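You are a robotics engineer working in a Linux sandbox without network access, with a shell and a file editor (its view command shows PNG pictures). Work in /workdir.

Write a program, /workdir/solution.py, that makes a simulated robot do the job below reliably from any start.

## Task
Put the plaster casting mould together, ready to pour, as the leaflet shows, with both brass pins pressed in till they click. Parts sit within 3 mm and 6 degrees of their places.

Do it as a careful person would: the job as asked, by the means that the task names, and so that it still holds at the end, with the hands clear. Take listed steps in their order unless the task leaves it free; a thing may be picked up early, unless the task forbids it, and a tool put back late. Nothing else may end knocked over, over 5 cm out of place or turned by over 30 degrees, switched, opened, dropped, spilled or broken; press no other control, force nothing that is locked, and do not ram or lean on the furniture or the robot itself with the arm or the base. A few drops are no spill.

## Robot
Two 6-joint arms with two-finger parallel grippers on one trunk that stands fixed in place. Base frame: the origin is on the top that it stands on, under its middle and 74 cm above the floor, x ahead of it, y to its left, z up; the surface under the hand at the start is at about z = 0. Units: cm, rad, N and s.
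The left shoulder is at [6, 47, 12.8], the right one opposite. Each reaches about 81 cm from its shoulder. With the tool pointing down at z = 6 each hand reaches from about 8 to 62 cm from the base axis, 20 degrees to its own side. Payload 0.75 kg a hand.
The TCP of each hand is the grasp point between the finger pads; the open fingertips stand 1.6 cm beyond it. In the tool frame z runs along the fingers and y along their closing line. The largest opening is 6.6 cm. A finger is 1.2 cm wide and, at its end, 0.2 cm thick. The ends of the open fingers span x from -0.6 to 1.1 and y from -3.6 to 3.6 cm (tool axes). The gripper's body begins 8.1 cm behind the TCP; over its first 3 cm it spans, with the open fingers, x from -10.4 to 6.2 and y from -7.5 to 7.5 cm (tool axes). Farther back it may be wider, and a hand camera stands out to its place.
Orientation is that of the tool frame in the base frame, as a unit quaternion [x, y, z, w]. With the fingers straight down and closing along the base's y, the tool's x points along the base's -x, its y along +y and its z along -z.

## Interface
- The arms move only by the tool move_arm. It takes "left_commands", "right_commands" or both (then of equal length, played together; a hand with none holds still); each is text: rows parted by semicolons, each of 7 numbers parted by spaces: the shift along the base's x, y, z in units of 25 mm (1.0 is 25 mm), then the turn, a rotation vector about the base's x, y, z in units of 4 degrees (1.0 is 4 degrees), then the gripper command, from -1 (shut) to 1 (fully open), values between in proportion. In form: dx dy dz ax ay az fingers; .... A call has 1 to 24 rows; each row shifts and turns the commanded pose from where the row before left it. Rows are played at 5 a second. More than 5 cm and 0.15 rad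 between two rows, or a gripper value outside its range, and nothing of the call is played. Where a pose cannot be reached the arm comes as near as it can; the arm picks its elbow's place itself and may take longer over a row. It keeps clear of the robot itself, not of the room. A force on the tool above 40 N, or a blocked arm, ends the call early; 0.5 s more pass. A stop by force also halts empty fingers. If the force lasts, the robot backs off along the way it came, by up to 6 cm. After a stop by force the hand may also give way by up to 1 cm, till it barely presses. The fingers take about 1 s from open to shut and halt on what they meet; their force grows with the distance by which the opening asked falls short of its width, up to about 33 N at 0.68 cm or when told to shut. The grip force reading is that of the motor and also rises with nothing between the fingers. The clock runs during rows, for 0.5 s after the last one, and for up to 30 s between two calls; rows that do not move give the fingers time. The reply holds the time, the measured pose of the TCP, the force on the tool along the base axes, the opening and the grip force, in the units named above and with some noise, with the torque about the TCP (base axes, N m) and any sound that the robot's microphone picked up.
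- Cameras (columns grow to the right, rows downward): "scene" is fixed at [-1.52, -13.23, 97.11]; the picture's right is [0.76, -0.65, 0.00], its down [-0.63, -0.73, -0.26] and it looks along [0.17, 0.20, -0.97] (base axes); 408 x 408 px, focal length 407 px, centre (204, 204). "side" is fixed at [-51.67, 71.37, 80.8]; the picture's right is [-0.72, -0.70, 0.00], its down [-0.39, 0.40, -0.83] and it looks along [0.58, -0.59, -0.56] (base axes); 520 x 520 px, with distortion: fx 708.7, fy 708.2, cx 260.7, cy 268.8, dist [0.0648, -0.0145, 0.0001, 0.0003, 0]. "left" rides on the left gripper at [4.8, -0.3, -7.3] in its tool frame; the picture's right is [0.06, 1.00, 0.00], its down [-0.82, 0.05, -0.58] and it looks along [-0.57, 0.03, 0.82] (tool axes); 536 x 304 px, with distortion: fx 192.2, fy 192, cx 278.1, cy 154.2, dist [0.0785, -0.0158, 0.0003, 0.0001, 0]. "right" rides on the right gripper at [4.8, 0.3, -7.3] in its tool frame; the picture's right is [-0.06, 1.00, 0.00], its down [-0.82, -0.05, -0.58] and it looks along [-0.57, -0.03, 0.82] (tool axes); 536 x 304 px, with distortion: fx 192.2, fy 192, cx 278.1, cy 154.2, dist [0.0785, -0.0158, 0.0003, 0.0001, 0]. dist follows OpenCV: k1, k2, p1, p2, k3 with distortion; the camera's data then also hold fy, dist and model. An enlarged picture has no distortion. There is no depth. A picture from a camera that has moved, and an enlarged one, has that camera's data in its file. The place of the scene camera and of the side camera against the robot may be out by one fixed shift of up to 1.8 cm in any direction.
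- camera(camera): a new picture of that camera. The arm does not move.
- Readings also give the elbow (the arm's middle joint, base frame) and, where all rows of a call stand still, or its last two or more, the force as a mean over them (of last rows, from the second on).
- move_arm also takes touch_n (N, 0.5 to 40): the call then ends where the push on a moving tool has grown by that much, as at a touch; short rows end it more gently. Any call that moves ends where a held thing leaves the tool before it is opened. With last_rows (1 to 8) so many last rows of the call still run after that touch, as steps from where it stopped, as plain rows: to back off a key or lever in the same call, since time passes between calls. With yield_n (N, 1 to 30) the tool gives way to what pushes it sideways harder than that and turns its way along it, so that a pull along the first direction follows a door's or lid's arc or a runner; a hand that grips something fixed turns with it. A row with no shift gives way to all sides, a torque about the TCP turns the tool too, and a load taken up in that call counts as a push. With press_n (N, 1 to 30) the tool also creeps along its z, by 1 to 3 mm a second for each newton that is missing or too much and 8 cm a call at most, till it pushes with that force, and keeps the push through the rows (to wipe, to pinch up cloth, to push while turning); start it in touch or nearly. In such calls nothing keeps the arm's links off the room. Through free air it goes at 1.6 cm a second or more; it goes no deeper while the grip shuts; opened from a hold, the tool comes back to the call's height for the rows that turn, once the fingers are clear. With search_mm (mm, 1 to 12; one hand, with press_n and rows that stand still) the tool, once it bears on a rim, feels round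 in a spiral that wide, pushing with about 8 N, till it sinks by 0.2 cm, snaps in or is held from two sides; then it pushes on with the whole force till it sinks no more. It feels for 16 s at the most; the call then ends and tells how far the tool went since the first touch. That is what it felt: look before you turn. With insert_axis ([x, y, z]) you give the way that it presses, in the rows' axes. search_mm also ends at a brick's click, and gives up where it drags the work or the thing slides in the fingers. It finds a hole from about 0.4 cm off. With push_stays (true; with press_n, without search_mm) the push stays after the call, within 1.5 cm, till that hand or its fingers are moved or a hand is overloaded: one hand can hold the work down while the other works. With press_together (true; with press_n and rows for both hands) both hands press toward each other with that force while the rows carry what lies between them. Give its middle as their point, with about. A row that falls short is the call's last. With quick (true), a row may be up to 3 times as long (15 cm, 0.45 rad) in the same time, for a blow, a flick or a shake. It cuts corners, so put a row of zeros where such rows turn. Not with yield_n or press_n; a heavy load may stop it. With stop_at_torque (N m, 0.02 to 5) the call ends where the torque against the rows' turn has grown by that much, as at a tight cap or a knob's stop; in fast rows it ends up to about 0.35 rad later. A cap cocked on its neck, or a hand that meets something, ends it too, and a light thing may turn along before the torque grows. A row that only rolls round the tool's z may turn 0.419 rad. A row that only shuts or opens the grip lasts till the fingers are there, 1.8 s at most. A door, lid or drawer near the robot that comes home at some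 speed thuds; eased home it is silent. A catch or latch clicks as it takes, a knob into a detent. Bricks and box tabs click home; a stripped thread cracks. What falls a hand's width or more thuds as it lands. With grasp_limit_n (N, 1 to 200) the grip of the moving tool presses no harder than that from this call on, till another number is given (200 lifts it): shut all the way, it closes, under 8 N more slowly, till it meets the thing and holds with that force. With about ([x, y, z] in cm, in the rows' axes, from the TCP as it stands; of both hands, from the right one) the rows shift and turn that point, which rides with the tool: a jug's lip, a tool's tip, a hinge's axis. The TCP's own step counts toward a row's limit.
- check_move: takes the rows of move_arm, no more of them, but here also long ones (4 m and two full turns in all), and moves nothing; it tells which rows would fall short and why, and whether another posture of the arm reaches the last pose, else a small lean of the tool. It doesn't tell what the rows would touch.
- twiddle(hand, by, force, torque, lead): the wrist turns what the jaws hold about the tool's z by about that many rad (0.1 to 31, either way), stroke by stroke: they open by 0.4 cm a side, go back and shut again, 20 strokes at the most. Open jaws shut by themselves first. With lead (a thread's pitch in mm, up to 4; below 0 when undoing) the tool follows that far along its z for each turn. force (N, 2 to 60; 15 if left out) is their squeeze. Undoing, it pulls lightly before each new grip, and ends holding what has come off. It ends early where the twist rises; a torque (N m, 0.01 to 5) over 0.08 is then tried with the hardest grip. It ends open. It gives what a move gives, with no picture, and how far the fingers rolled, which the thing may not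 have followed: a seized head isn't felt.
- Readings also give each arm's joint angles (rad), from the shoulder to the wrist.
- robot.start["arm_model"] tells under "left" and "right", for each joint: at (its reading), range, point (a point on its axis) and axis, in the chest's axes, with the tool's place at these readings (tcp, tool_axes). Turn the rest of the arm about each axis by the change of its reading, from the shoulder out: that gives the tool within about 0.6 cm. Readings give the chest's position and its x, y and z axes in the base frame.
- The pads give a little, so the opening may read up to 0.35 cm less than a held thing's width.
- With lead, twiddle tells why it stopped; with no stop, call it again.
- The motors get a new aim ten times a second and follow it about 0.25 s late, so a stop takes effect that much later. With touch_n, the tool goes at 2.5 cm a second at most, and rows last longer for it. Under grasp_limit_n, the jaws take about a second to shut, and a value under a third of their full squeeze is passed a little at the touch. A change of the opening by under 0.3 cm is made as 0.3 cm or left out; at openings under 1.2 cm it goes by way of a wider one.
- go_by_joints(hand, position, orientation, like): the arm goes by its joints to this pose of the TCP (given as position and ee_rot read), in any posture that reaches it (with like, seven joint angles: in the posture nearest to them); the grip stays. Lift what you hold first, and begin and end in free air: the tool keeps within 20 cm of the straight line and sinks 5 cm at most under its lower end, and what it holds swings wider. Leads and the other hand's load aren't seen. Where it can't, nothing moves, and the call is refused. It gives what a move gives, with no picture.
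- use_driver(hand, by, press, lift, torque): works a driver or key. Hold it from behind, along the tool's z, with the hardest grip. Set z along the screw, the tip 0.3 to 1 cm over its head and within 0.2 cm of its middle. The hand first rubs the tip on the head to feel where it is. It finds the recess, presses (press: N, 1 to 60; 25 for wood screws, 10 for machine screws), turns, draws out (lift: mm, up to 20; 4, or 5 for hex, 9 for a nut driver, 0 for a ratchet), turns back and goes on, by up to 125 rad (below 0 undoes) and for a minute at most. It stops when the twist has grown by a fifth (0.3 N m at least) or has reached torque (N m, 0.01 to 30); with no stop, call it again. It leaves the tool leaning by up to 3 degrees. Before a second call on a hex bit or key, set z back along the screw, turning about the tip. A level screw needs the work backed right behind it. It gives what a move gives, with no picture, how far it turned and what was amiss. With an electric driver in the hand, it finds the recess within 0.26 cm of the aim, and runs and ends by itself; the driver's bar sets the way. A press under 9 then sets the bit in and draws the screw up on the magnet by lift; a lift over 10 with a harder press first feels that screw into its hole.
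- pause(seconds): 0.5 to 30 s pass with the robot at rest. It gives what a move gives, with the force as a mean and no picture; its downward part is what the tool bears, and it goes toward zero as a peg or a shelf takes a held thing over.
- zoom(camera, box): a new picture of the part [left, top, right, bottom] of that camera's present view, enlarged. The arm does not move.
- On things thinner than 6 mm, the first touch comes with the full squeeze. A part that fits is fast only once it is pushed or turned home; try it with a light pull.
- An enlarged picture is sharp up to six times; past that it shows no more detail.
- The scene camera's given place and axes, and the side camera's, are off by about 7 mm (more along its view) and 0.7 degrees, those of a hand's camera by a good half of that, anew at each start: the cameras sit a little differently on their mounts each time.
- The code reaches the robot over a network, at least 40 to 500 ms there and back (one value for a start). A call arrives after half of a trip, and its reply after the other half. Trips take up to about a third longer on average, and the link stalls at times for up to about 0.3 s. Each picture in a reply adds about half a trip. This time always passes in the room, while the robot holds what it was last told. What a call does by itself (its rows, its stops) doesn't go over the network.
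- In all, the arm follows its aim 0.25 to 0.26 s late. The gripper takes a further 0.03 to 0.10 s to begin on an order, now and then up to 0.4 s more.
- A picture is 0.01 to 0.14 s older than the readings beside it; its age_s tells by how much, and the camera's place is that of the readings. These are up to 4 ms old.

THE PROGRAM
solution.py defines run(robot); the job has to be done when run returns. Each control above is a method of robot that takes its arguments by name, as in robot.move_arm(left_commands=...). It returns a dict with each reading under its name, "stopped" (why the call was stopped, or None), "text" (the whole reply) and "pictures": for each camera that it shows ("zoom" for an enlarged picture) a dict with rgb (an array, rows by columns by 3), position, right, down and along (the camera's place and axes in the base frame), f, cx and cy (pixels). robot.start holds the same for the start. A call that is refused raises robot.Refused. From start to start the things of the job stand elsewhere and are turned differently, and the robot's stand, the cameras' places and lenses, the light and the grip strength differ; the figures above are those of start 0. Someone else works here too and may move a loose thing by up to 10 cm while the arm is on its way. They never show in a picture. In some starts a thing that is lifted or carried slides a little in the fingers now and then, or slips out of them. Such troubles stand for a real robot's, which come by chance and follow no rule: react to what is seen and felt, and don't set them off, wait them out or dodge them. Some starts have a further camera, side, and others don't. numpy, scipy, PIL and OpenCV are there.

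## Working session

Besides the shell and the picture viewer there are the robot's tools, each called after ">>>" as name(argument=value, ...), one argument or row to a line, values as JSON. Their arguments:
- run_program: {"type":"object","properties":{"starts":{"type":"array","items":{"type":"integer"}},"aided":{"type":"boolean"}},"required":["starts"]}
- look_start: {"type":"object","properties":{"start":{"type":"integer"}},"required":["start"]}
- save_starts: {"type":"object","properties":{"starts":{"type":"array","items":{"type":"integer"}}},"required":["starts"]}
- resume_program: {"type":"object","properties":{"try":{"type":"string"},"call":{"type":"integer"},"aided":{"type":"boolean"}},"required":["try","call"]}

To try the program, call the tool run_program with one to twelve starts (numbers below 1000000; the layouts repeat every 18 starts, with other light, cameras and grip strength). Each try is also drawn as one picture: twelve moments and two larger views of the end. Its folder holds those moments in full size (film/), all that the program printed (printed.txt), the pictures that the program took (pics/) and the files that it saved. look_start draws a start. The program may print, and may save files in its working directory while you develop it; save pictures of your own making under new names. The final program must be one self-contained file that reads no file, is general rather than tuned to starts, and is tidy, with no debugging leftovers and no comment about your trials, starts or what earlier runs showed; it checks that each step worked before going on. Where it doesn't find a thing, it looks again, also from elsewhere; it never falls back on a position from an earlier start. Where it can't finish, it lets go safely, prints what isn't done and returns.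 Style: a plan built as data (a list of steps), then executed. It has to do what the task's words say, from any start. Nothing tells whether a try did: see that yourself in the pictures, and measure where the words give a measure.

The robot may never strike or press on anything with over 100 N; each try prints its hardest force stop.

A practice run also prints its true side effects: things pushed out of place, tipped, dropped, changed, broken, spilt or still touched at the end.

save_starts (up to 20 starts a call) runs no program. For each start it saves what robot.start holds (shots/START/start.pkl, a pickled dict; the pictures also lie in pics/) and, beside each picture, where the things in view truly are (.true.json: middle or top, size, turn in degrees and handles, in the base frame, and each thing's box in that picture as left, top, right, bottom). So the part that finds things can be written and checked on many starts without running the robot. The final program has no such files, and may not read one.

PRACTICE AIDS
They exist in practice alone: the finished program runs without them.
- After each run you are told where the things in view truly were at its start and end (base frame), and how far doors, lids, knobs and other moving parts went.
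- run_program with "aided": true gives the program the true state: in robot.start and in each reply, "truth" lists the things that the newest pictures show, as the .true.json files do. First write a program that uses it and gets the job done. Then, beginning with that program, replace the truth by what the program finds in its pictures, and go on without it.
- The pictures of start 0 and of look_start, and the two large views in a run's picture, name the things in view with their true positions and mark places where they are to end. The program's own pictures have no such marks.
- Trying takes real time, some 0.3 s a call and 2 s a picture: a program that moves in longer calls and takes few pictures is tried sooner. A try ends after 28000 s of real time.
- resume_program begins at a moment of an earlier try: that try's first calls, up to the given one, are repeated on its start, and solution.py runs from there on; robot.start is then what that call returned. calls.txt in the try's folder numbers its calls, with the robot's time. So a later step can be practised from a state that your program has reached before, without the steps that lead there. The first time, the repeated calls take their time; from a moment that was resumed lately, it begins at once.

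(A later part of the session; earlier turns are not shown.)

```bash
cd /workdir && cat src/50_*
```

```text
# ------------------------------------------------------------------ the lie of the table

CELL = 0.25
MAP_X, MAP_Y = np.arange(-20, 95, CELL), np.arange(-80, 80, CELL)
MAP_POINTS = grid(MAP_X, MAP_Y).reshape(len(MAP_X), len(MAP_Y), 2)
WORK_AREA = np.array([(-7, -56), (78, 50)])
POLE = Shape([lathe([(4.5, 0), (4.5, 9)], sides=16),
              np.vstack([ring(2.6, 9, sides=12), ring(3.2, 70, (-14, 0), sides=12)])], step=5)
PEDESTAL = Shape([lathe([(10.5, 0), (10.5, 2.2)], sides=16), lathe([(6.5, 0), (6.5, 17)], sides=16)], step=5)
LEAFLET_STAND = Shape([[(x, y, z) for x in (-21, 21) for y, z in ((-9.65, 0), (-9.65, 0.5), (5.4, 26.5), (9.7, 0))]],
                      step=5)
CLOTH_TINT = ((-2.0, -0.15), (-1.0, 2.0))


def map_cells(points):
    return tuple(np.clip(np.rint((points[..., k] - axis[0]) / CELL).astype(int), 0, len(axis) - 1)
                 for k, axis in enumerate((MAP_X, MAP_Y)))


def raise_heights(heights, shape, pose):
    for solid, planes in zip(shape.solids, shape.planes):
        rows, cols = map_cells(moved(pose, solid))
        part = np.s_[rows.min():rows.max() + 1, cols.min():cols.max() + 1]
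        planes = planes @ inverse(pose)
        rise = np.where(np.abs(planes[:, 2]) < 1e-6, 1e-6, planes[:, 2])
        levels = (0.03 * (1 - rise ** 2) - planes[:, 3] - MAP_POINTS[part] @ planes[:, :2].T) / rise
        top, bottom = levels[..., rise > 0].min(-1), levels[..., rise < 0].max(-1)
        heights[part] = np.maximum(heights[part], np.where(top >= bottom, top, 0))


class Terrain:
    """A height map that tells how much room there is round points."""
    REACHES = np.array([-1, 0, 1, 2, 3, 4, 6, 8, 12, 16, 22, 30])

    def __init__(self, heights):
        self.heights = heights
        kernels = [cv2.getStructuringElement(form, (3, 3)) for form in (cv2.MORPH_CROSS, cv2.MORPH_RECT)]
        grown = itertools.accumulate(range(self.REACHES[-1]), lambda h, k: cv2.dilate(h, kernels[k % 2]),
                                     initial=heights)
        layers = [layer for k, layer in enumerate(grown) if k in self.REACHES]
        self.layers = np.stack([cv2.erode(heights, kernels[0])] + layers, -1)
        self.least = np.r_[-np.inf, (self.REACHES[:-1] + 0.5) * CELL].astype(np.float32)

    def room(self, points):
        above = points[..., 2:].astype(np.float32) - self.layers[map_cells(points)]
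        return np.maximum(above, self.least).min(-1)


# ------------------------------------------------------------------ the things on it, and the cameras

GOOD_MATCH, NO_MATCH = 0.42, 0.28
SEARCHES = {  # for the parts that have no colour of their own: ways to lie, likeliest first, and the match needed
    HALF: [([(down, ALL_ROUND) for down in (-Z, (0.2, 0, -1))], 0.44),
           ([(down, ALL_ROUND) for down in ((0.1, 0.2, -1), (0.1, -0.2, -1), (-0.2, 0, -1))], 0.44),
           (HALF.rests[1:], 0.58)],
    COLLAR: [(COLLAR.rests[:1], 0.5), ([((0.3, 0, -1), ALL_ROUND)], 0.5), (COLLAR.rests[1:], 0.65)]}


class Thing(Node):
    def __init__(self, kind, local, parent=None):
        super().__init__(local, parent)
        self.kind, self.goal, self.presses, self.clicked, self.doubted = kind, None, 0, False, False

    @property
    def middle(self):
        return moved(self.pose, self.kind.shape.centre)

    @property
    def item(self):
        return self.kind.shape, self.pose

    def may_have_moved(self, shifts, turns):
        self.loosen(spread(shifts, turns), shift(self.middle))


class Camera(Node):
    def __init__(self, robot, name, arm=None):
        picture = robot.start["pictures"][name]
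        self.robot, self.name, self.white = robot, name, None
        self.size, self.lens = np.array(picture["rgb"].shape[1::-1]), View.of(picture)
        self.mount = inverse(arm.pose) @ self.lens.pose if arm else self.lens.pose
        super().__init__(self.mount, arm)

    def current(self, view):
        view.pose, view.white = self.pose, self.white
        return view

    def picture(self):
        view = View.of(self.robot.camera(camera=self.name)["pictures"][self.name])
        if self.parent:
            self.parent.q = self.parent.solve(view.pose @ inverse(self.mount))
        return self.current(view)

    def close_up(self, point, reach):
        """A picture that shows at least `reach` round a point, enlarged unless the camera rides on a hand."""
        if self.parent:
            return self.picture()
        lens = self.current(self.lens)
        half = np.clip(reach * lens.pixels_per_cm(point), self.size[0] / 12, self.size.min() / 2 - 1)
        middle = np.clip(lens.project(point) + (self.size - lens.size) / 2, half + 0.5, self.size - half - 0.5)
        reply = self.robot.zoom(camera=self.name, box=np.r_[middle - half, middle + half].tolist())
        return self.current(View.of(reply["pictures"]["zoom"]))

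    def mosaic(self):
        """The whole work area in one sharp picture."""
        view = self.picture()
        detail = view.pixels_per_cm(np.r_[WORK_AREA.mean(0), 0])
        whole, side = view.cut((0, 0), view.size, 8.5 / detail), self.size[0] * detail / 8.5
        area = view.project(np.insert(grid(*np.linspace(*WORK_AREA, 20).T), 2, 0, axis=1))
        area = area[view.contains(area)]
        counts = np.ceil(np.ptp(area, axis=0) / side).astype(int)
        for pixel in grid(*map(np.linspace, area.min(0) + side / 2, area.max(0) - side / 2, counts)):
            if np.any(np.abs(area - pixel).max(1) < side / 2):
                spot = view.on_level(pixel, 0)
                whole.paste(self.close_up(spot, 0.52 * side / view.pixels_per_cm(spot)))
        return whole


class World:
    """All that is known of the things. `places` lists for each part where it belongs on the foot."""

    def __init__(self, robot, places):
        self.belief, self.things, self.mirages, self.places = Belief(), [], [], places
        self.cloth = np.zeros(MAP_POINTS.shape[:2], np.float32)
        self.arms = [self.belief.add(Arm(robot, name), spread(0.012, 0.04)) for name in ("right", "left")]
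        self.fixed = [self.belief.add(Camera(robot, name), spread(1.3, 0.012))
                      for name in ("scene", "side") if name in robot.start["pictures"]]
        for arm in self.arms:
            arm.camera = self.belief.add(Camera(robot, arm.name, arm), spread((0.25, 0.25, 0.5), 0.005))

    def all_of(self, kind):
        return [thing for thing in self.things if thing.kind is kind]

    @property
    def foot(self):
        return self.all_of(FOOT)[0]

    @property
    def board(self):
        return self.all_of(BOARD)[0]

    @property
    def is_calibrated(self):
        return any(arm.calibrated for arm in self.arms)

    def fixtures(self):
        return [(POLE, np.eye(4))] + [(PEDESTAL, shift(arm.shoulder * (1, 1, 0))) for arm in self.arms]

    def heights(self, without=()):
        heights = np.zeros_like(self.cloth)
        for thing in self.things:
            if thing not in without and thing.parent not in self.arms:
                raise_heights(heights, LEAFLET_STAND if thing.kind is LEAFLET else thing.kind.shape, thing.pose)
            if thing.kind is BOARD:
                for *seat, radius in SEATS[PIN] + SEATS[FUNNEL]:
                    heights[np.linalg.norm(MAP_POINTS - moved(thing.pose, seat)[:2], axis=2) < radius] = seat[2]
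        return heights

    def ground(self):
        """The heights of all that loose parts can lie on."""
        return self.heights([thing for thing in self.things if thing.kind not in (BOARD, FOOT) and not thing.goal])

    def obstacles(self, without=()):
        heights = np.maximum(self.heights(without), self.cloth)
        if not self.is_calibrated:
            heights = cv2.dilate(heights, np.ones((17, 17))) + 1.0
        for item in self.fixtures():
            raise_heights(heights, *item)
        return heights

    def screens(self, camera, without=()):
        """All that may stand in a camera's way."""
        screens = [(thing.kind.tinted, thing.pose, 0.0 if thing.kind in (BOARD, FOOT) else 0.04)
                   for thing in self.things if thing not in without]
        for arm in self.arms:
            frames = arm.frames(arm.q + arm.offsets)
            screens += [(*item, 0.06) for item in arm.fingers(FINGERS) if arm not in without]
            if arm is not camera.parent:
                screens += [(PALM, frames[5], 0.3), (LINK, frames[1], 0.3), (LINK, frames[2], 0.3)]
        return screens + [(POLE, np.eye(4), 0.0)]

    # -------------------------------------------------------------- following things that are known

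    def align(self, camera, view, node, items, screens, detail):
        """Lay items that ride on a node over a picture. Gives the motion, and what to tell the belief."""
        view = camera.current(view)
        edges = expected_edges(view, items, screens)
        if edges.weights.sum() < 25:
            return None, None
        about = edges.points.mean(0)
        slopes = self.belief.slopes(node, about, camera)
        doubt = self.belief.doubt(slopes) + spread(0.025, 0.003)
        found = register(view, items, doubt, about, screens, detail)
        return twisted(found.closest, about), (slopes, doubt, found.twist, found.covariance)

    def observe(self, camera, view, thing, enough=GOOD_MATCH):
        """Correct the belief by a picture of a thing. Tells whether it is there, or None if that cannot be told."""
        screens = self.screens(camera, [thing])
        motion, news = self.align(camera, view, thing, [thing.item], screens, thing.kind.detail)
        if motion is None:
            return None
        score, seen = quality(view, thing.kind, motion @ thing.pose, screens)
        _, doubt, twist, _ = news
        if score < enough or twist @ np.linalg.solve(doubt, twist) > 40:
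            return None if seen < 0.4 or NO_MATCH < score < enough else False
        self.belief.absorb(*news)
        if thing.kind is FOOT and seen > 0.5:
            on, _ = tint_spots(camera.current(view), *thing.item, screens)
            camera.white = np.median(sample(view.rgb, on[None])[0], axis=0).astype(np.float32)
        return True

    def refit(self, camera, view, thing, leeways, at, guesses=()):
        """Observe a thing that may have slid or tipped, or be at another guess, taking the least leeway that fits."""
        screens, known, options = self.screens(camera, [thing]), self.belief.covariance, []
        for (level, leeway), (rank, guess) in itertools.product(enumerate(leeways), enumerate([thing.local, *guesses])):
            thing.local, self.belief.covariance = guess, known.copy()
            thing.loosen(leeway, thing.pose @ at)
            motion, news = self.align(camera, view, thing, [thing.item], screens, thing.kind.detail)
            sound = motion is not None and news[2] @ np.linalg.solve(news[1], news[2]) < 25
            score = quality(view, thing.kind, motion @ thing.pose, screens)[0] if sound else 0.0
            options.append((max(score, GOOD_MATCH) - 0.04 * level - 0.03 * (rank > 0), guess, self.belief.covariance))
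        _, thing.local, self.belief.covariance = max(options, key=lambda option: option[0])
        return self.observe(camera, view, thing)

    def review(self, camera, view, without=()):
        """Observe all that a picture shows sharply. Gives the things that it shows not to be there."""
        return [thing for thing in self.things
                if thing not in without and thing.kind not in (LEAFLET, BOARD) and thing.parent not in self.arms
                and camera.current(view).pixels_per_cm(thing.middle) > 0.7 * thing.kind.detail
                and self.observe(camera, view, thing) is False]

    def share_seen(self, lens, pose, thing):
        """How much of a thing a camera would see from a pose."""
        view = View(lens.rgb, pose, lens.f, lens.centre)
        screens = [(*other.item, 0.0) for other in self.things if other is not thing] + [(POLE, np.eye(4), 0.0)]
        return in_sight(view, moved(thing.pose, thing.kind.shape.inner), screens).mean()

    def observe_fingers(self, arm, view):
        blades, screens = arm.fingers(BLADES), []
        motion, news = self.align(arm.camera, view, arm, blades, screens, 8.0)
        if agreement(view, [(shape, motion @ pose) for shape, pose in blades])[0] > 0.6:
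            self.belief.absorb(*news)

    def look(self, things, cameras):
        """Look at things with cameras. Tells for each whether it is where it is thought to be (None: unseen)."""
        verdicts = [[] for _ in things]
        for camera in cameras:
            points = np.vstack([moved(thing.pose, thing.kind.shape.inner) for thing in things])
            shown = in_sight(camera.current(camera.lens), points, self.screens(camera, things))
            if shown.mean() < 0.05:
                continue
            middle = (points.min(0) + points.max(0)) / 2
            view = camera.close_up(middle, np.linalg.norm(points - middle, axis=1).max() + 2)
            for thing, verdict in zip(things, verdicts):
                verdict.append(self.observe(camera, view, thing))
        return [True if True in verdict else False if False in verdict else None for verdict in verdicts]

    def rest(self, thing):
        """Use that a thing rests on what is under it, and flat where it can."""
        kind = thing.kind
        ground = self.ground()
        down = -thing.pose[2, :3]
        if kind.is_round and abs(down[2]) < 0.99:
            thing.displace(turn(Z * np.arctan2(down[1], down[0])))
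        tilt = levelling(kind, thing.pose)
        skin = np.vstack([kind.shape.corners, kind.shape.points])
        points = moved(turn(tilt, thing.middle) @ thing.pose, skin)
        levels = ground[map_cells(points[points[:, 2] < points[:, 2].min() + 0.15])]
        flat = np.ptp(levels) < 0.1 and np.linalg.norm(tilt) < (0.2 if kind.shape.radius < 3 else 0.08)
        if flat or not kind.grasps:
            height = {FOOT: BOARD_TOP, BOARD: 0}.get(kind, np.median(levels)) - points[:, 2].min()
            self.belief.measure(self.belief.slopes(thing, thing.middle)[2:5], np.r_[height, tilt[:2]],
                                (0.03, *[0.04 / kind.shape.radius] * 2))
        else:
            points = moved(thing.pose, skin)
            gaps = points[:, 2] - cv2.erode(ground, np.ones((3, 3)))[map_cells(points)]
            self.belief.measure(self.belief.slopes(thing, points[gaps.argmin()])[2:3], -gaps.min(keepdims=True), 0.4)

    # -------------------------------------------------------------- finding things

    def missing(self):
        return [kind for kind, count in WANTED.items() if len(self.all_of(kind)) < count]

    def forget(self, thing):
        self.things = [other for other in self.things if thing not in (other, other.parent)]

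    def is_free(self, kind, pose):
        """Whether a thing could be there without being in something that is known."""
        points = moved(pose, kind.shape.inner)
        solids = [(thing.kind.tinted, thing.pose, 0.0) for thing in self.things if thing.kind is not LEAFLET]
        solids += [(LEAFLET_STAND, thing.pose @ shift(0, 0, -1), -0.7) for thing in self.all_of(LEAFLET)]
        slack = 0.3 if self.is_calibrated else 2.5
        solids += [(shape, at @ shift(0, 0, -1.6 * slack), -slack) for shape, at in self.fixtures()]
        return kind not in PARTS or all(np.mean(shape.distance(moved(inverse(at), points)) < margin) < 0.25
                                        for shape, at, margin in solids)

    def ground_at(self, view, pixels):
        """Where the rays through pixels meet the mould, or else a level between the table's and the board's."""
        spots = view.on_level(pixels, 0.8)
        if self.all_of(BOARD) and self.all_of(FOOT):
            mould = [thing for thing in self.things if thing.goal and thing.kind in (HALF, COLLAR)] + [self.foot]
            for level in np.arange(BOARD_TOP + FOOT_TOP, 18, 0.8):
                tops = view.on_level(pixels, level)
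                for thing in mould:
                    hit = thing.kind.shape.distance(moved(inverse(thing.pose), tops - 0.4 * Z)) < 0
                    spots[hit] = tops[hit]
        return spots

    def candidates(self, camera, view, kind, rests):
        """Spots in a picture where a thing of some kind may lie, best first."""
        found, kept, screens = [], [], self.screens(camera, self.all_of(BOARD) + self.all_of(FOOT))
        spacing = view.f * (0.12 if kind is HALF else 0.2)
        for spot in self.ground_at(view, grid(*[np.arange(spacing / 3, n + spacing / 2, spacing) for n in view.size])):
            reach = 0.55 * spacing / view.pixels_per_cm(spot)
            near = np.all(np.abs(spot[:2] - np.clip(spot[:2], *WORK_AREA)) < reach)
            if kind in PARTS:
                near &= BOARD.shape.distance(moved(inverse(self.board.pose), spot[None]))[0] < reach + 16
            if near and (camera.parent is None or np.linalg.norm(spot - view.eye) < 45):
                found += seek(view, kind, ways_to_lie(kind, rests, spot), reach, places=3)
        for _, pose in sorted(found, key=lambda entry: -entry[0]):
            under = np.r_[moved(pose, kind.shape.centre)[:2], moved(pose, kind.shape.corners)[:, 2].min()]
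            spot = self.ground_at(view, view.project(under[None]))[0]
            pose = shift(spot - under) @ pose
            apart = all(np.linalg.norm(spot - other) > 0.7 * kind.shape.radius for other in kept)
            if apart and np.all(spot[:2] == np.clip(spot[:2], *WORK_AREA)) and self.is_free(kind, pose) \
                    and in_sight(view, moved(pose, kind.shape.inner), screens).mean() > 0.25:
                kept.append(spot)
                yield spot

    def adopt(self, camera, view, kind, pose, doubt):
        thing = self.belief.add(Thing(kind, pose), np.zeros((6, 6)))
        thing.ride_on(camera)
        self.belief.restate(thing, np.zeros((6, len(self.belief.covariance))))
        thing.ride_on(None)
        thing.may_have_moved(doubt, (kind.tilt / 2, kind.tilt / 2, 0.05))
        self.things.append(thing)
        self.observe(camera, view, thing)
        return thing

    def find_seated(self, camera, view, kind, poses):
        """Add things that a picture shows at any of some exact poses."""
        screens = self.screens(camera)
        for pose in poses:
            middle = moved(pose, kind.shape.centre)
            if kind in self.missing() and all(np.linalg.norm(thing.middle - middle) > 1.5 for thing in self.all_of(kind)):
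                pose = fitted_pose(view, kind, pose, spread(0.15, 0.03), screens, reach=5)
                score, seen = quality(view, kind, pose, screens)
                if score > 0.55 and seen > 0.3:
                    self.adopt(camera, view, kind, pose, 0.2)

    def find_leaflet(self, camera, view):
        """The leaflet stands behind the board and faces it."""
        tried = [self.board.pose @ shift(0, 29, 0) @ turn(Z * heading) for heading in np.arange(-25, 26, 2.5) * DEG]
        options = []
        for _, pose in seek(view, LEAFLET, tried, 20, places=3, poses=3):
            pose = fitted_pose(view, LEAFLET, pose, spread((1, 1, 0.05), (0.002, 0.002, 0.04)), reach=12)
            options.append((quality(view, LEAFLET, pose, self.screens(camera))[0], pose))
        score, pose = max(options, key=lambda option: option[0], default=(0.0, None))
        if score > NO_MATCH:
            self.things.append(self.belief.add(Thing(LEAFLET, inverse(self.board.pose) @ pose, self.board),
                                               spread(0.5, 0.01)))

    def find(self, camera, view, kind):
        """Add the things of a kind that are missing, as far as a picture shows them."""
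        if kind not in self.missing() or (kind not in (BOARD, FOOT) and {BOARD, FOOT} & set(self.missing())):
            return
        view = camera.current(view)
        if kind is LEAFLET:
            return self.find_leaflet(camera, view)
        if kind in PARTS:
            self.find_seated(camera, view, kind, [self.board.pose @ shift(seat[:3]) for seat in SEATS.get(kind, ())]
                             + [self.foot.pose @ place for owner, place in self.places if owner is kind])
        for rests, enough in SEARCHES.get(kind, [(kind.rests, 0.58 if kind in PARTS else 0.44)]):
            judged = []
            for spot in itertools.islice(self.candidates(camera, view, kind, rests), 7):
                if kind not in self.missing():
                    return
                if camera.parent is None and any(mirage.kind is kind and np.linalg.norm((mirage.middle - spot)[:2]) < 1.5
                                                 for mirage in self.mirages):
                    continue
                screens = self.screens(camera, self.all_of(BOARD) + self.all_of(FOOT))
                score, pose = identify(view, kind, spot, rests, screens)
                if 0.42 < score < 0.72 and view.pixels_per_cm(spot) < 2 * kind.detail and camera.parent is None:
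                    score, pose = identify(camera.close_up(spot, 2 * kind.shape.radius), kind, spot, rests, screens)
                if score > enough + 0.12 and self.is_free(kind, pose):
                    self.rest(self.adopt(camera, view, kind, pose, 1.0))
                elif score > enough:
                    judged.append((score, pose))
            for _, pose in sorted(judged, key=lambda entry: -entry[0]):
                if kind in self.missing() and self.is_free(kind, pose):
                    self.rest(self.adopt(camera, view, kind, pose, 1.0))
            if kind not in self.missing():
                return

    def map_cloth(self, camera, view):
        """Take each big patch of cloth colour for a heap."""
        points = np.insert(MAP_POINTS, 2, 1.5, axis=2)
        cloth = sample(camera.current(view).likeness(CLOTH_TINT), view.project(points)) > 0.5
        for thing in self.all_of(CLAMP) + self.all_of(LEAFLET):
            cloth[cloth] = ~thing.kind.shape.hides(moved(inverse(thing.pose), view.eye),
                                                   moved(inverse(thing.pose), points[cloth] * (1, 1, 0.1)), grow=0.5)
        cloth = cv2.morphologyEx(cloth.astype(np.uint8), cv2.MORPH_OPEN, np.ones((3, 3)))
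        cloth = cv2.morphologyEx(cloth, cv2.MORPH_CLOSE, cv2.getStructuringElement(cv2.MORPH_ELLIPSE, (17, 17)))
        _, labels, stats, _ = cv2.connectedComponentsWithStats(cloth)
        cloth[stats[labels, cv2.CC_STAT_AREA] * CELL ** 2 < 25] = 0
        self.cloth = np.minimum(2 * CELL * cv2.distanceTransform(cloth, cv2.DIST_L2, 3), 12)
```

```bash
cd /workdir && cat src/60_*
```

```text
# ------------------------------------------------------------------ choosing how to move

STAND_OFF, LIFT = 5.0, 4.0
RELAY_COST, LEG_COST = 5.0, 0.8
DOWN = turn(Y * np.pi)
ARM_BALLS = {1: np.array([(0, 0, 18, 3.6), (0, 0, 24, 3.6), (0, 0, 30, 3.6), (6, 0, 30, 3.8)]),
             2: np.array([(0, 0, z, 3.4) for z in (6, 12, 18, 24, 30)]), 5: PALM_BALLS}


@dataclass(eq=False)
class Step:
    """One part to fit, with its pose on the foot."""
    name: str
    kind: Kind
    place: np.ndarray
    entry: float                # how far above its place it meets what takes it
    drops: tuple = (0.0,)       # the heights above its place from which it may be let go
    aside: tuple = (0, 0, 0)    # the side from which it comes in, to keep clear of its neighbours
    rests_on: Kind = FOOT
    press: float = 0.0          # the force with which it may be pressed home
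    clicks: bool = False

    @property
    def rise(self):
        return self.entry + 1.8


@dataclass
class Goal:
    """Where a step's part is to go: halfway between its place and where the parts that bear it would have it."""
    step: Step
    foot: Thing
    bearers: list

    @property
    def pose(self):
        spot = self.step.place[:3, 3]
        slips = [moved(thing.local @ inverse(thing.goal.step.place), spot) - spot for thing in self.bearers]
        return self.foot.pose @ shift(np.mean(slips or [0 * spot], axis=0) * (0.5, 0.5, 0)) @ self.step.place


def raised(pose, height):
    return shift(0, 0, height) @ pose


def backed(pose, distance):
    return pose @ shift(0, 0, -distance)


def variants(kind):
    """The motions that leave a part looking the same."""
    spins = np.arange(0, 360, 15) * DEG if kind.is_round else [0]
    return np.array([twin @ turn(Z * spin) for twin in kind.twins for spin in spins])


def crowding(room, wanted):
    return np.where(room > -0.15, np.maximum(1 - room / wanted, 0) ** 2, np.inf)


class Space:
    """The room that an arm has among the things as they lie. A cost is infinite where a move cannot be made.

    `slack` lets the joints pass their working ranges by a little, for a part that is in the hand already.
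    """

    def __init__(self, arm, terrain, slack=0.0):
        self.arm, self.terrain, self.slack = arm, terrain, slack

    def rooms(self, q, openings):
        """The least room round the fingers, and round the rest of the arm, in each posture."""
        frames = self.arm.frames(q + self.arm.offsets)
        finger = FINGER_POINTS + np.multiply.outer(openings / 2, Y)[..., None, :]
        fingers = moved(frames[5], np.concatenate([finger, finger * (1, -1, 1)], -2))
        body = [(self.terrain.room(moved(frames[k], balls[:, :3])) - balls[:, 3]).min(-1)
                for k, balls in ARM_BALLS.items()]
        return self.terrain.room(fingers + TIP_LEEWAY).min(-1), np.min(body, axis=0)

    def rate(self, stages):
        """The cost of passing through stages, each a stack of tool poses with the openings of the fingers."""
        cost = np.where(stages[0][0][..., 2, 2] < 0.2, 0.0, np.inf)
        postures = np.zeros((len(stages), *cost.shape, 6))
        for q, (poses, _) in zip(postures, stages):
            live = np.isfinite(cost)
            q[live] = self.arm.readings_at(poses[live])
            sound = (posture_room(q) > -self.slack) & (np.abs(q - postures[0]).max(-1) < 1)
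            cost[~sound] = np.inf
        for q, (_, openings) in zip(postures, stages):
            live = np.isfinite(cost)
            fingers, body = self.rooms(q[live], np.broadcast_to(openings, cost.shape)[live])
            cost[live] = np.maximum(cost[live], 5 * crowding(fingers, 0.55) + 6 * crowding(body, 1.8))
        return cost + np.max(strain(postures), axis=0)

    def rate_handling(self, tools, widths, openings, rise):
        """The cost of coming along the fingers to tool poses, shutting and rising; or of the reverse."""
        return self.rate([(backed(tools, back), openings) for back in (0, 1.5, 3, STAND_OFF)]
                         + [(raised(tools, up), widths) for up in (rise / 2, rise)])

    def rate_grasps(self, kind, grasps, poses, rise=LIFT):
        """The cost of handling a part at poses, for each of its variants and each grasp."""
        tools = (poses[..., None, :, :] @ variants(kind))[..., None, :, :] @ np.array([g.pose for g in grasps])
        widths, openings = np.array([(g.width, g.opening) for g in grasps]).T
        repeats = sum(3 * np.exp(-np.sum((tools - failed)[..., :3, :] ** 2 * (3, 3, 3, 0.2), axis=(-1, -2)))
                      for failed in self.arm.failures)
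        return self.rate_handling(tools, widths, openings, rise) + 0.4 * np.maximum(-tools[..., 2, 0], 0) + repeats

    def rate_stops(self, kind, stops):
        """The same for the best variant at each of many stops."""
        return np.vstack([self.rate_grasps(kind, kind.grasps, stops[k:k + 16]).min(1) for k in range(0, len(stops), 16)])

    def rate_goal(self, kind, grasps, goal):
        """The same at a goal, for each height from which the part is let go."""
        return np.array([self.rate_grasps(kind, grasps, raised(goal.pose, drop), goal.step.rise - drop) + 0.8 * drop
                         for drop in goal.step.drops])

    def viewpoints(self, point, distance):
        """Tool poses from which the hand's camera has a point before it, with their costs."""
        ahead = moved(self.arm.camera.local, distance * unit((0, -0.3, 1)))
        poses = np.array([shift(point) @ turn(Z * heading) @ turn(Y * lean) @ DOWN @ shift(-ahead)
                          for heading, lean in grid(np.arange(0, 360, 20), np.arange(-20, 61, 20)) * DEG])
        return poses, self.rate([(poses, WIDEST), (raised(poses, -2.5), WIDEST)])

    def least_room(self, q):
        arm = self.arm
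        fingers, body = self.rooms(q, np.array(arm.width))
        if arm.held is None:
            return np.minimum(fingers, body)
        skin = arm.held.kind.shape.points
        load = moved(arm.pose_at(q), moved(arm.held.local, skin[::1 + len(skin) // 80]))
        return np.min([fingers, body, self.terrain.room(load).min(-1)], axis=0)

    def route(self, goal):
        """Joint readings to pass through on a clear way to a posture, with as wide a berth as can be had."""
        arm, dice, ends = self.arm, np.random.default_rng(0), np.array([self.arm.q, goal])
        poses, rooms = arm.pose_at(ends), self.least_room(ends)
        higher = arm.readings_at(np.vstack([raised(poses, up) for up in (3, 7, 13)]))
        anchors = np.vstack([ends, higher[posture_room(higher) > 0]])
        a, b = dice.choice(anchors, (2, 240))
        strays = dice.normal((0, -0.7, -0.4, 0, 0, 0), (1, 1, 1, 0.5, 1, 0.5), a.shape) * dice.uniform(0, 0.5, (240, 1))
        stations = np.clip(a + (b - a) * np.clip(dice.uniform(-0.4, 1.4, a.shape), 0, 1) + strays, *JOINT_RANGE.T)

        def is_clear(q):
            away = np.linalg.norm(arm.pose_at(q)[:, None, :3, 3] - poses[:, :3, 3], axis=2)
            wanted = np.min(np.minimum(rooms, 0.7 * rooms) - 0.1 + 0.07 * berth * away, axis=1)
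            return self.least_room(q) >= np.minimum(wanted, berth)

        for berth in (2.4, 1.4, 0.7):
            inner = np.vstack([anchors[2:], stations])
            path = shortest_path(np.vstack([ends, inner[is_clear(inner)]]), is_clear)
            if path is not None:
                return path
        raise Trouble(f"the {arm.name} arm has no clear way")


def shortest_path(stations, is_clear):
    """The stations to pass from the first to the second, trying straight legs between them as they are needed."""
    lengths = np.linalg.norm((stations[:, None] - stations) * (1, 1, 1, 0.4, 0.5, 0.2), axis=2)
    lengths, tried = lengths + LEG_COST, set()
    for _ in range(1200):
        distances, toward = dijkstra(lengths, indices=1, return_predecessors=True)
        if np.isinf(distances[0]):
            break
        path = [0]
        while path[-1] != 1:
            path.append(toward[path[-1]])
        for i, j in set(zip(path[:-1], path[1:])) - tried:
            tried.add((i, j))
            a, b = stations[[i, j]]
            if not is_clear(np.linspace(a, b, 2 + int(30 * np.abs(b - a).max()))).all():
                lengths[i, j] = lengths[j, i] = np.inf
        if np.isfinite(lengths[path[:-1], path[1:]]).all():
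            return stations[path[1:]]
    return None


def strain(q):
    """The cost of postures near the ends of the joints' ranges, stretched far, or with a straight wrist."""
    return (2.5 * crowding(posture_room(q), 0.06) + 1.5 * np.maximum(1 - (q[..., 2] - 0.5) / 0.5, 0) ** 2
            + 1.5 * np.maximum(1 - (q[..., 4] - 0.28) / 0.4, 0) ** 2)


def best_index(costs):
    return np.unravel_index(np.argmin(costs), costs.shape)


@dataclass
class Transfer:
    """One carry of a part: by which arm and grasp, on which variant of it, and to which stops if not to its place."""
    cost: float
    thing: Thing
    arm: Arm
    variant: np.ndarray
    grasp: Grasp
    stops: np.ndarray = ()


def resting_places(world, thing, dense=False, ignoring=(), rests=None):
    """Poses on free parts of the board, some way apart, where a part can be set down between two carries."""
    kind, poses, (spacing, step) = thing.kind, [], (4.0, 20 * DEG) if dense else (9.0, 30 * DEG)
    free = np.abs(world.obstacles([thing, *ignoring]) - BOARD_TOP) < 0.4
    room = CELL * cv2.distanceTransform(free.astype(np.uint8), cv2.DIST_L2, 3)
    spots = moved(world.board.pose, grid(np.arange(-33, 34), np.arange(-12, 13), [BOARD_TOP]))
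    for lying in resting_poses(kind, rests or kind.rests[:kind.steady], step):
        rooms = room[map_cells(spots[:, None] + moved(lying, np.vstack([kind.shape.corners, kind.shape.inner])))].min(1)
        while rooms.max() > (0.7 if kind is HALF else 2.0):
            spot = spots[rooms.argmax()]
            poses.append(shift(spot) @ lying)
            rooms[np.linalg.norm(spots - spot, axis=1) < spacing] = 0
    return np.reshape(poses, (-1, 4, 4))


def plan_transfer(world, thing, goal, stops=(), ignoring=()):
    """The best next carry of a part: straight to its goal or by way of some stops; with no goal, just to a stop."""
    kind, terrain = thing.kind, Terrain(world.obstacles([thing, *ignoring]))
    spaces, flaws = [Space(arm, terrain) for arm in world.arms], np.array([g.cost for g in kind.grasps])
    take = np.array([space.rate_grasps(kind, kind.grasps, thing.pose) for space in spaces]) + flaws
    give = np.full_like(take[:, 0], np.inf)
    if goal:
        give = np.array([space.rate_goal(kind, kind.grasps, goal).min(axis=(0, 1)) for space in spaces])
    onward = give
    if len(stops) and np.isfinite(take).any():
        there = np.array([space.rate_stops(kind, stops) for space in spaces])
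        for _ in range(2):
            beyond = (there + flaws + onward[:, None]).min(axis=(0, 2))[:, None] if goal else 0.0
            via = there + RELAY_COST + beyond
            onward = np.minimum(give, via.min(1))
    total = take + onward[:, None]
    hand, variant, grasp = best_index(total)
    transfer = Transfer(total.min(), thing, world.arms[hand], variants(kind)[variant], kind.grasps[grasp])
    if onward[hand, grasp] < give[hand, grasp]:
        costs = via[hand, :, grasp]
        transfer.stops = stops[np.argsort(costs)[:np.sum(costs < costs.min() + 1.0)]]
    return transfer


def cheapest(transfers):
    return min(transfers, key=lambda transfer: transfer.cost)


def plan_delivery(world, things, goal, ignoring=()):
    """The best next carry of any of some parts toward a goal, with ever more stops to choose from till it is good."""
    best = cheapest(plan_transfer(world, thing, goal, (), ignoring) for thing in things)
    for dense, good in ((False, 1.3 * RELAY_COST), (True, 3 * RELAY_COST)):
        if best.cost > good:
            best = cheapest(plan_transfer(world, thing, goal, resting_places(world, thing, dense, ignoring), ignoring)
                            for thing in things)
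    return best


def plan_move(world, things, goal):
    """The best next carry for a goal: that of one of the parts meant for it, or of another that is in their way."""
    best = plan_delivery(world, things, goal)
    others = [other for other in world.things if other.kind in PARTS and not other.goal]
    if best.cost < 2.5 * RELAY_COST or (ideal := plan_delivery(world, things, goal, others)).cost >= best.cost - RELAY_COST:
        return best
    sites = np.array([pose[:3, 3] for pose in (ideal.thing.pose, goal.pose, *ideal.stops[:1])])
    for other in others:
        distance = np.linalg.norm(sites - other.middle, axis=1).min()
        if other is not ideal.thing and distance < 16:
            stops = resting_places(world, other)
            stops = stops[np.linalg.norm(stops[:, None, :3, 3] - sites, axis=2).min(1) > 18]
            clearing = plan_transfer(world, other, None, stops)
            clearing.cost += min(plan_delivery(world, [ideal.thing], goal, [other]).cost, 100 + distance)
            best = cheapest([best, clearing])
    return best
```

```bash
cd /workdir && cat src/70_*
```

```text
# ------------------------------------------------------------------ what the hands do

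NUDGES = 0.12 * np.array([(0, 0, 0), (0, 0, 0), (1, 1, 0), (-1, -1, 0), (1, -1, 0), (-1, 1, 0)])
IN_FINGERS = [spread((0.06, 0.015, 0.06), (0.012, 0.028, 0.008)) * scale ** 2 for scale in (0.3, 1, 4, 9)]
AT_REST = [spread((0.06, 0.06, 0.08), 0.02) * scale ** 2 for scale in (1, 4, 10)]
SEATED = [spread(0.1, (0.004, 0.004, 0.03)), *AT_REST]


class Worker:
    def __init__(self, world):
        self.world = world

    def space(self, arm, without=()):
        return Space(arm, Terrain(self.world.obstacles(without)), slack=0.018 if arm.held else 0.0)

    # -------------------------------------------------------------- getting about

    def park(self, arm):
        if np.abs(arm.q - PARKED).max() > 0.2:
            arm.follow(self.space(arm).route(PARKED))

    def travel(self, arm, pose):
        for other in self.world.arms:
            if other is not arm:
                self.park(other)
        arm.follow(self.space(arm).route(arm.readings_at(pose)))

    def get_ready(self):
        """Take both arms up above all things, and aside."""
        for arm in self.world.arms:
            arm.take_over(max(33 - arm.pose[2, 3], 1.0))
            arm.follow([np.r_[arm.q[0], PARKED[1:5], arm.q[5]], PARKED])

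    def get_clear(self, arm):
        """Bring a hand out into free air and set down what it still holds."""
        if arm.held and not self.still_holds(arm):
            self.world.forget(arm.held)
            arm.held = None
        if self.space(arm).least_room(arm.q) < 2:
            ways = [Z] if arm.held else [-arm.pose[:3, 2], unit(Z - arm.pose[:3, 2]), Z]
            for pose in (shift(distance * way) @ arm.pose for distance in (4, 2) for way in ways):
                if posture_room(arm.readings_at(pose)) > -0.03:
                    arm.glide(pose, pace=0.3)
                    break
        if arm.astray:
            arm.take_over(1.0)
        if arm.held:
            self.set_down(arm)

    # -------------------------------------------------------------- looking

    def view_of(self, arm, thing, distance, earlier):
        """A picture of a thing from a hand, taken from where it shows well and unlike some earlier postures."""
        poses, costs = self.space(arm).viewpoints(thing.middle, distance)
        postures = arm.readings_at(poses)
        costs += 0.2 * np.linalg.norm(postures - arm.q, axis=1)
        for q in earlier:
            costs += 4 * np.exp(-np.linalg.norm((postures - q) * (2, 2, 2, 1, 1, 0.7), axis=1))
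        for k in np.flatnonzero(np.isfinite(costs)):
            costs[k] -= 8 * self.world.share_seen(arm.camera.lens, poses[k] @ arm.camera.local, thing)
        if np.isfinite(costs.min()):
            self.travel(arm, poses[costs.argmin()])
        earlier.append(arm.q)

    def calibrate(self, arm):
        """Learn an arm's errors by looking at the foot from postures that differ."""
        world, good = self.world, 0
        with world.belief.on_trial():
            for attempt in range(7):
                self.view_of(arm, world.foot, 28 - 2.5 * good, arm.outlooks)
                arm.set_jaws((WIDEST, 3.5, 1.5, 5.0)[attempt % 4])
                view = arm.camera.picture()
                world.observe_fingers(arm, view)
                good += bool(world.observe(arm.camera, view, world.foot, enough=0.68 - 0.01 * len(arm.outlooks)))
                if good > 1:
                    world.review(arm.camera, view, without=[world.foot])
                if good == 4:
                    arm.calibrated = True
                    return
            raise Trouble(f"the {arm.name} hand does not make out the foot")

    def hand_views(self):
        """Pictures from the hands, first of the places that the camera overhead cannot see."""
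        world, scene = self.world, self.world.fixed[0]
        spots = moved(world.board.pose, grid(np.arange(-42, 43, 1.5), np.arange(-21, 22, 1.5), [1.5]))
        spots = spots[world.obstacles()[map_cells(spots)] < 2]
        unseen = np.where(in_sight(scene.current(scene.lens), spots, world.screens(scene)), 0.05, 1.0)
        for mirage in world.mirages[-2:]:
            unseen[np.linalg.norm((spots - mirage.middle)[:, :2], axis=1) < 4] = 10
        near = np.linalg.norm(spots[:, None] - spots, axis=2) < 9
        for _ in range(10):
            spot, options = spots[np.argmax(near @ unseen)], []
            for arm in world.arms:
                poses, costs = self.space(arm).viewpoints(spot, 26)
                for pose in poses[costs < min(costs.min() + 1.5, 6)]:
                    lens = View(arm.camera.lens.rgb, pose @ arm.camera.local, arm.camera.lens.f, arm.camera.lens.centre)
                    seen = np.linalg.norm(spots - lens.eye, axis=1) < 36
                    seen[seen] = in_sight(lens, spots[seen], [(*thing.item, 0.5) for thing in world.things
                                                              if thing.kind is not BOARD])
                    options.append((unseen @ seen, arm, pose, seen))
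            unseen[np.linalg.norm(spots - spot, axis=1) < 9] *= 0.5
            if options:
                _, arm, pose, seen = max(options, key=lambda option: option[0])
                unseen[seen] *= 0.03
                self.travel(arm, pose)
                arm.set_jaws(WIDEST)
                yield arm, arm.camera.picture()

    def survey(self):
        """Bring what is known of all things up to date with the fixed cameras."""
        world = self.world
        for arm in world.arms:
            self.park(arm)
        for camera in world.fixed:
            view = camera.mosaic()
            for thing in world.review(camera, view):
                if camera is world.fixed[0]:
                    world.forget(thing)
            for kind in world.missing():
                world.find(camera, view, kind)
            if camera is world.fixed[0] and camera.white is not None:
                world.map_cloth(camera, view)
            if not world.missing():
                break
        if {BOARD, FOOT} & set(world.missing()):
            raise Trouble("the foot on its board is not to be seen")

    def shows(self, arm, thing, earlier):
        """Whether a thing is borne out from a new side."""
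        self.view_of(arm, thing, 17, earlier)
        arm.set_jaws(WIDEST)
        return self.world.refit(arm.camera, arm.camera.picture(), thing, AT_REST, shift(thing.kind.shape.centre))

    def search(self, kinds):
        """Look with the hands for things that the fixed cameras do not show."""
        world = self.world
        for arm, view in self.hand_views():
            world.review(arm.camera, view)
            known = list(world.things)
            for kind in world.missing():
                world.find(arm.camera, view, kind)
            for thing in [thing for thing in world.things if thing not in known]:
                if not self.shows(arm, thing, [arm.q]):
                    world.forget(thing)
            if not kinds & set(world.missing()):
                return

    # -------------------------------------------------------------- picking up

    def confirm(self, arm, thing):
        """Look closely at a thing that is about to be taken, and at its neighbours."""
        world, view, stand = self.world, arm.camera.picture(), arm.pose
        world.observe_fingers(arm, view)
        is_there = world.refit(arm.camera, view, thing, AT_REST, shift(thing.kind.shape.centre))
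        for other in world.review(arm.camera, view, without=[thing]):
            verdict = world.look([other], world.fixed)[0]
            if verdict is False or (verdict is None and not other.doubted):
                other.doubted = True
                raise Trouble(f"the {other.kind.name} seems to have been moved")
        if is_there is None and (is_there := self.shows(arm, thing, [arm.q])):
            self.travel(arm, stand)
        if not is_there:
            if world.look([thing], world.fixed) == [True]:
                world.mirages.append(thing)
            world.forget(thing)
            raise Trouble(f"the {thing.kind.name} is not where it was thought to be")

    def pick(self, transfer):
        """Take a part and lift it. Does nothing if a close look shows that the grasp has to be chosen anew."""
        thing, arm, grasp, kind = transfer.thing, transfer.arm, transfer.grasp, transfer.thing.kind
        thing.displace(transfer.variant)

        def cost():
            return self.space(arm, [thing]).rate_grasps(kind, [grasp], thing.pose)[0, 0]

        planned = cost()
        self.travel(arm, backed(thing.pose @ grasp.pose, STAND_OFF))
        arm.set_jaws(WIDEST)
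        self.confirm(arm, thing)
        if cost() > planned + 1.5:
            return
        arm.set_jaws(grasp.opening)
        arm.settle(backed(thing.pose @ grasp.pose, 2.4), within=0.15)
        if self.world.look([thing], [arm.camera]) == [False]:
            raise Trouble(f"the {kind.name} has gone from under the hand")
        arm.settle(backed(thing.pose @ grasp.pose, 1.2), within=0.09)
        way = (thing.pose @ grasp.pose - arm.pose)[:3, 3] - kind.feel_down * Z
        blocked = arm.push(unit(way), np.linalg.norm(way), limit=4) < np.linalg.norm(way) - 0.9
        if not blocked:
            arm.set_jaws(0)
        if blocked or not -0.5 < arm.width - grasp.width < 0.35:
            arm.failures.append(thing.pose @ grasp.pose)
            arm.set_jaws(max(grasp.opening, arm.width + 0.4 * (not blocked)))
            raise Trouble(f"the fingers did not get the {kind.name}")
        arm.held, arm.grasp, thing.goal = thing, grasp, None
        thing.ride_on(arm)
        thing.loosen(spread((0.05, 0.2, 0.05), (0.06, 0.04, 0.06)), arm.pose @ shift(TIP))
        arm.glide(raised(arm.pose, LIFT), pace=0.3)
        self.check_hold(arm, arm.camera.picture())

    @staticmethod
    def still_holds(arm):
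        return arm.width > min(0.6 * arm.grasp.width, 1.5)

    def check_hold(self, arm, view):
        """See how the part lies in the fingers, and that it is still there."""
        thing = arm.held
        if not self.still_holds(arm) or self.world.refit(arm.camera, view, thing, IN_FINGERS,
                                                         inverse(thing.local) @ shift(TIP)) is False:
            raise Trouble(f"the {thing.kind.name} has slipped in the {arm.name} hand")

    # -------------------------------------------------------------- putting down

    @staticmethod
    def hold(arm):
        return Grasp(inverse(arm.held.local), arm.grasp.width, 0.0)

    def sight(self, arm, goal, cameras=()):
        """Look at the held part and at what is to take it."""
        world, view = self.world, arm.camera.picture()
        self.check_hold(arm, view)
        if world.observe(arm.camera, view, goal.foot) is False and world.look([goal.foot], world.fixed) != [True]:
            raise Trouble("the foot is not where it was thought to be")
        for thing in world.things:
            if thing.goal:
                world.observe(arm.camera, view, thing)
        world.look([goal.foot, *goal.bearers, arm.held], cameras)

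    def put(self, arm, goal):
        """Bring the held part over its place, lower it in, let go and see how it sits."""
        thing, step = arm.held, goal.step
        costs = self.space(arm).rate_goal(step.kind, [self.hold(arm)], goal)[..., 0]
        if not np.isfinite(costs.min()):
            raise Trouble(f"the {step.name} cannot be put in as it is held")
        drop, variant = best_index(costs)
        drop, aside = step.drops[drop], goal.pose[:3, :3] @ step.aside
        thing.displace(inverse(variants(step.kind)[variant]))

        def over(height, offset):
            return shift(height * Z + offset) @ goal.pose @ inverse(thing.local)

        def lower(limit):
            """Go down to where the part may be let go; gives the height that is left."""
            height = (thing.pose - goal.pose)[2, 3]
            return height - arm.push(-Z, height - drop + 0.5 * (drop == 0), limit, thing.local[:3, 3])

        self.travel(arm, over(step.rise, aside))
        goal.foot.may_have_moved((0.03, 0.03, 0.003), (0.0005, 0.0005, 0.004))
        self.sight(arm, goal, self.world.fixed)
        for nudge in NUDGES:
            for height, offset, within in ((0.8, 0.3 * aside, 0.12), (0.35, nudge, 0.08)):
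                arm.settle(over(step.entry + height, offset), within, thing.local[:3, 3])
                self.sight(arm, goal)
            arm.settle(over(step.entry + 0.35, nudge), 0.055, thing.local[:3, 3])
            left = lower(5)
            if left < max(drop + 0.25, step.entry - 0.35):
                break
            arm.glide(raised(arm.pose, 0.8), pace=0.2)
        else:
            raise Trouble(f"the {step.name} does not go in")
        if left > drop + 0.4:
            lower(10)
        thing.goal, thing.presses, thing.clicked = goal, 0, arm.clicked
        self.let_go(arm, goal.foot)
        self.inspect(arm, thing)

    def set_down(self, arm, stops=()):
        """Lower the held part onto the board by feel: at one of some stops, or else wherever and however it can be."""
        thing = arm.held
        for poses in (np.reshape(stops, (-1, 4, 4)), resting_places(self.world, thing),
                      resting_places(self.world, thing, rests=[(-thing.pose[2, :3], ALL_ROUND)])):
            costs = self.space(arm).rate_grasps(thing.kind, [self.hold(arm)], poses)
            if np.isfinite(costs).any():
                break
        else:
            raise Trouble(f"there is no room to set the {thing.kind.name} down")
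        place, variant, _ = best_index(costs + np.linspace(0, 1, len(costs))[:, None, None])
        tool = poses[place] @ variants(thing.kind)[variant] @ inverse(thing.local)
        self.travel(arm, raised(tool, LIFT))
        arm.settle(raised(tool, 1.8), within=0.2)
        arm.push(-Z, 3.0, limit=4)
        self.let_go(arm, None)
        thing.may_have_moved(0.15, 0.04)
        self.world.rest(thing)

    def let_go(self, arm, base):
        thing, arm.held = arm.held, None
        thing.ride_on(base)
        arm.set_jaws(max(arm.grasp.opening, arm.width + 0.8))
        arm.glide(backed(arm.pose, 2), pace=0.2)
        arm.glide(backed(arm.pose, STAND_OFF - 2))

    def inspect(self, arm, thing):
        """See where a part has come to rest after the hand has left it."""
        world, foot, earlier = self.world, thing.goal.foot, []
        left_at, home = thing.local, inverse(foot.pose) @ thing.goal.pose
        for attempt in range(3):
            thing.local = home
            if attempt or world.share_seen(arm.camera.lens, arm.camera.pose, thing) < 0.45 \
                    or self.space(arm).rooms(arm.q, np.array(WIDEST))[0] < 0.5:
                thing.local = blend(home, left_at, 0.3)
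                self.view_of(arm, thing, 17, earlier)
                thing.local = home
            arm.set_jaws(WIDEST)
            view = arm.camera.picture()
            world.review(arm.camera, view, without=[thing])
            if world.refit(arm.camera, view, thing, SEATED, shift(thing.kind.shape.centre),
                           [left_at, blend(home, left_at, 0.5)]):
                world.look([foot, thing], world.fixed)
                return
        world.forget(thing)
        raise Trouble(f"the {thing.kind.name} has not stayed where it was put")

    def press(self, thing):
        """Push a part home from above with the shut fingertips."""
        world, goal = self.world, thing.goal
        top = Z * thing.kind.shape.corners[:, 2].max()
        turns = np.array([turn(Z * heading) @ turn((roll, pitch, 0)) @ DOWN for heading, roll, pitch in
                          grid(np.arange(0, 360, 15), np.arange(-15, 16, 5), np.arange(-35, 36, 5)) * DEG])
        touches = TIP + np.outer(np.clip(-turns[:, 2, 0] * 4, -0.4, 0.4), X)
        tools = np.array([shift(moved(thing.pose, top)) @ tool @ shift(-touch) for tool, touch in zip(turns, touches)])
        travel = max((thing.pose - goal.pose)[2, 3], 0.0)
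        costs = np.array([self.space(arm, [thing]).rate([(raised(tools, up), 0.0) for up in (0, -travel, 1.5, 3.5)])
                          + 0.15 * np.linalg.norm(arm.readings_at(tools) - arm.q, axis=1)
                          for arm in world.arms]) + 25 * (1 + turns[:, 2, 2])
        thing.presses += 1
        if not np.isfinite(costs.min()):
            raise Trouble(f"no hand can press on the {thing.kind.name}")
        hand, k = best_index(costs)
        arm = world.arms[hand]

        def over(height):
            return shift(moved(thing.pose, top) + height * Z) @ turns[k] @ shift(-touches[k])

        self.travel(arm, over(3.5))
        arm.set_jaws(4.0)
        world.look([goal.foot, thing], [arm.camera])
        arm.set_jaws(0)
        arm.settle(over(0.4), within=0.08, point=touches[k])
        arm.push(-Z, travel + 0.9, goal.step.press, touches[k])
        thing.clicked |= arm.clicked
        arm.glide(raised(arm.pose, 1.0), pace=0.2)
        arm.glide(over(3.5))
        self.inspect(arm, thing)
```

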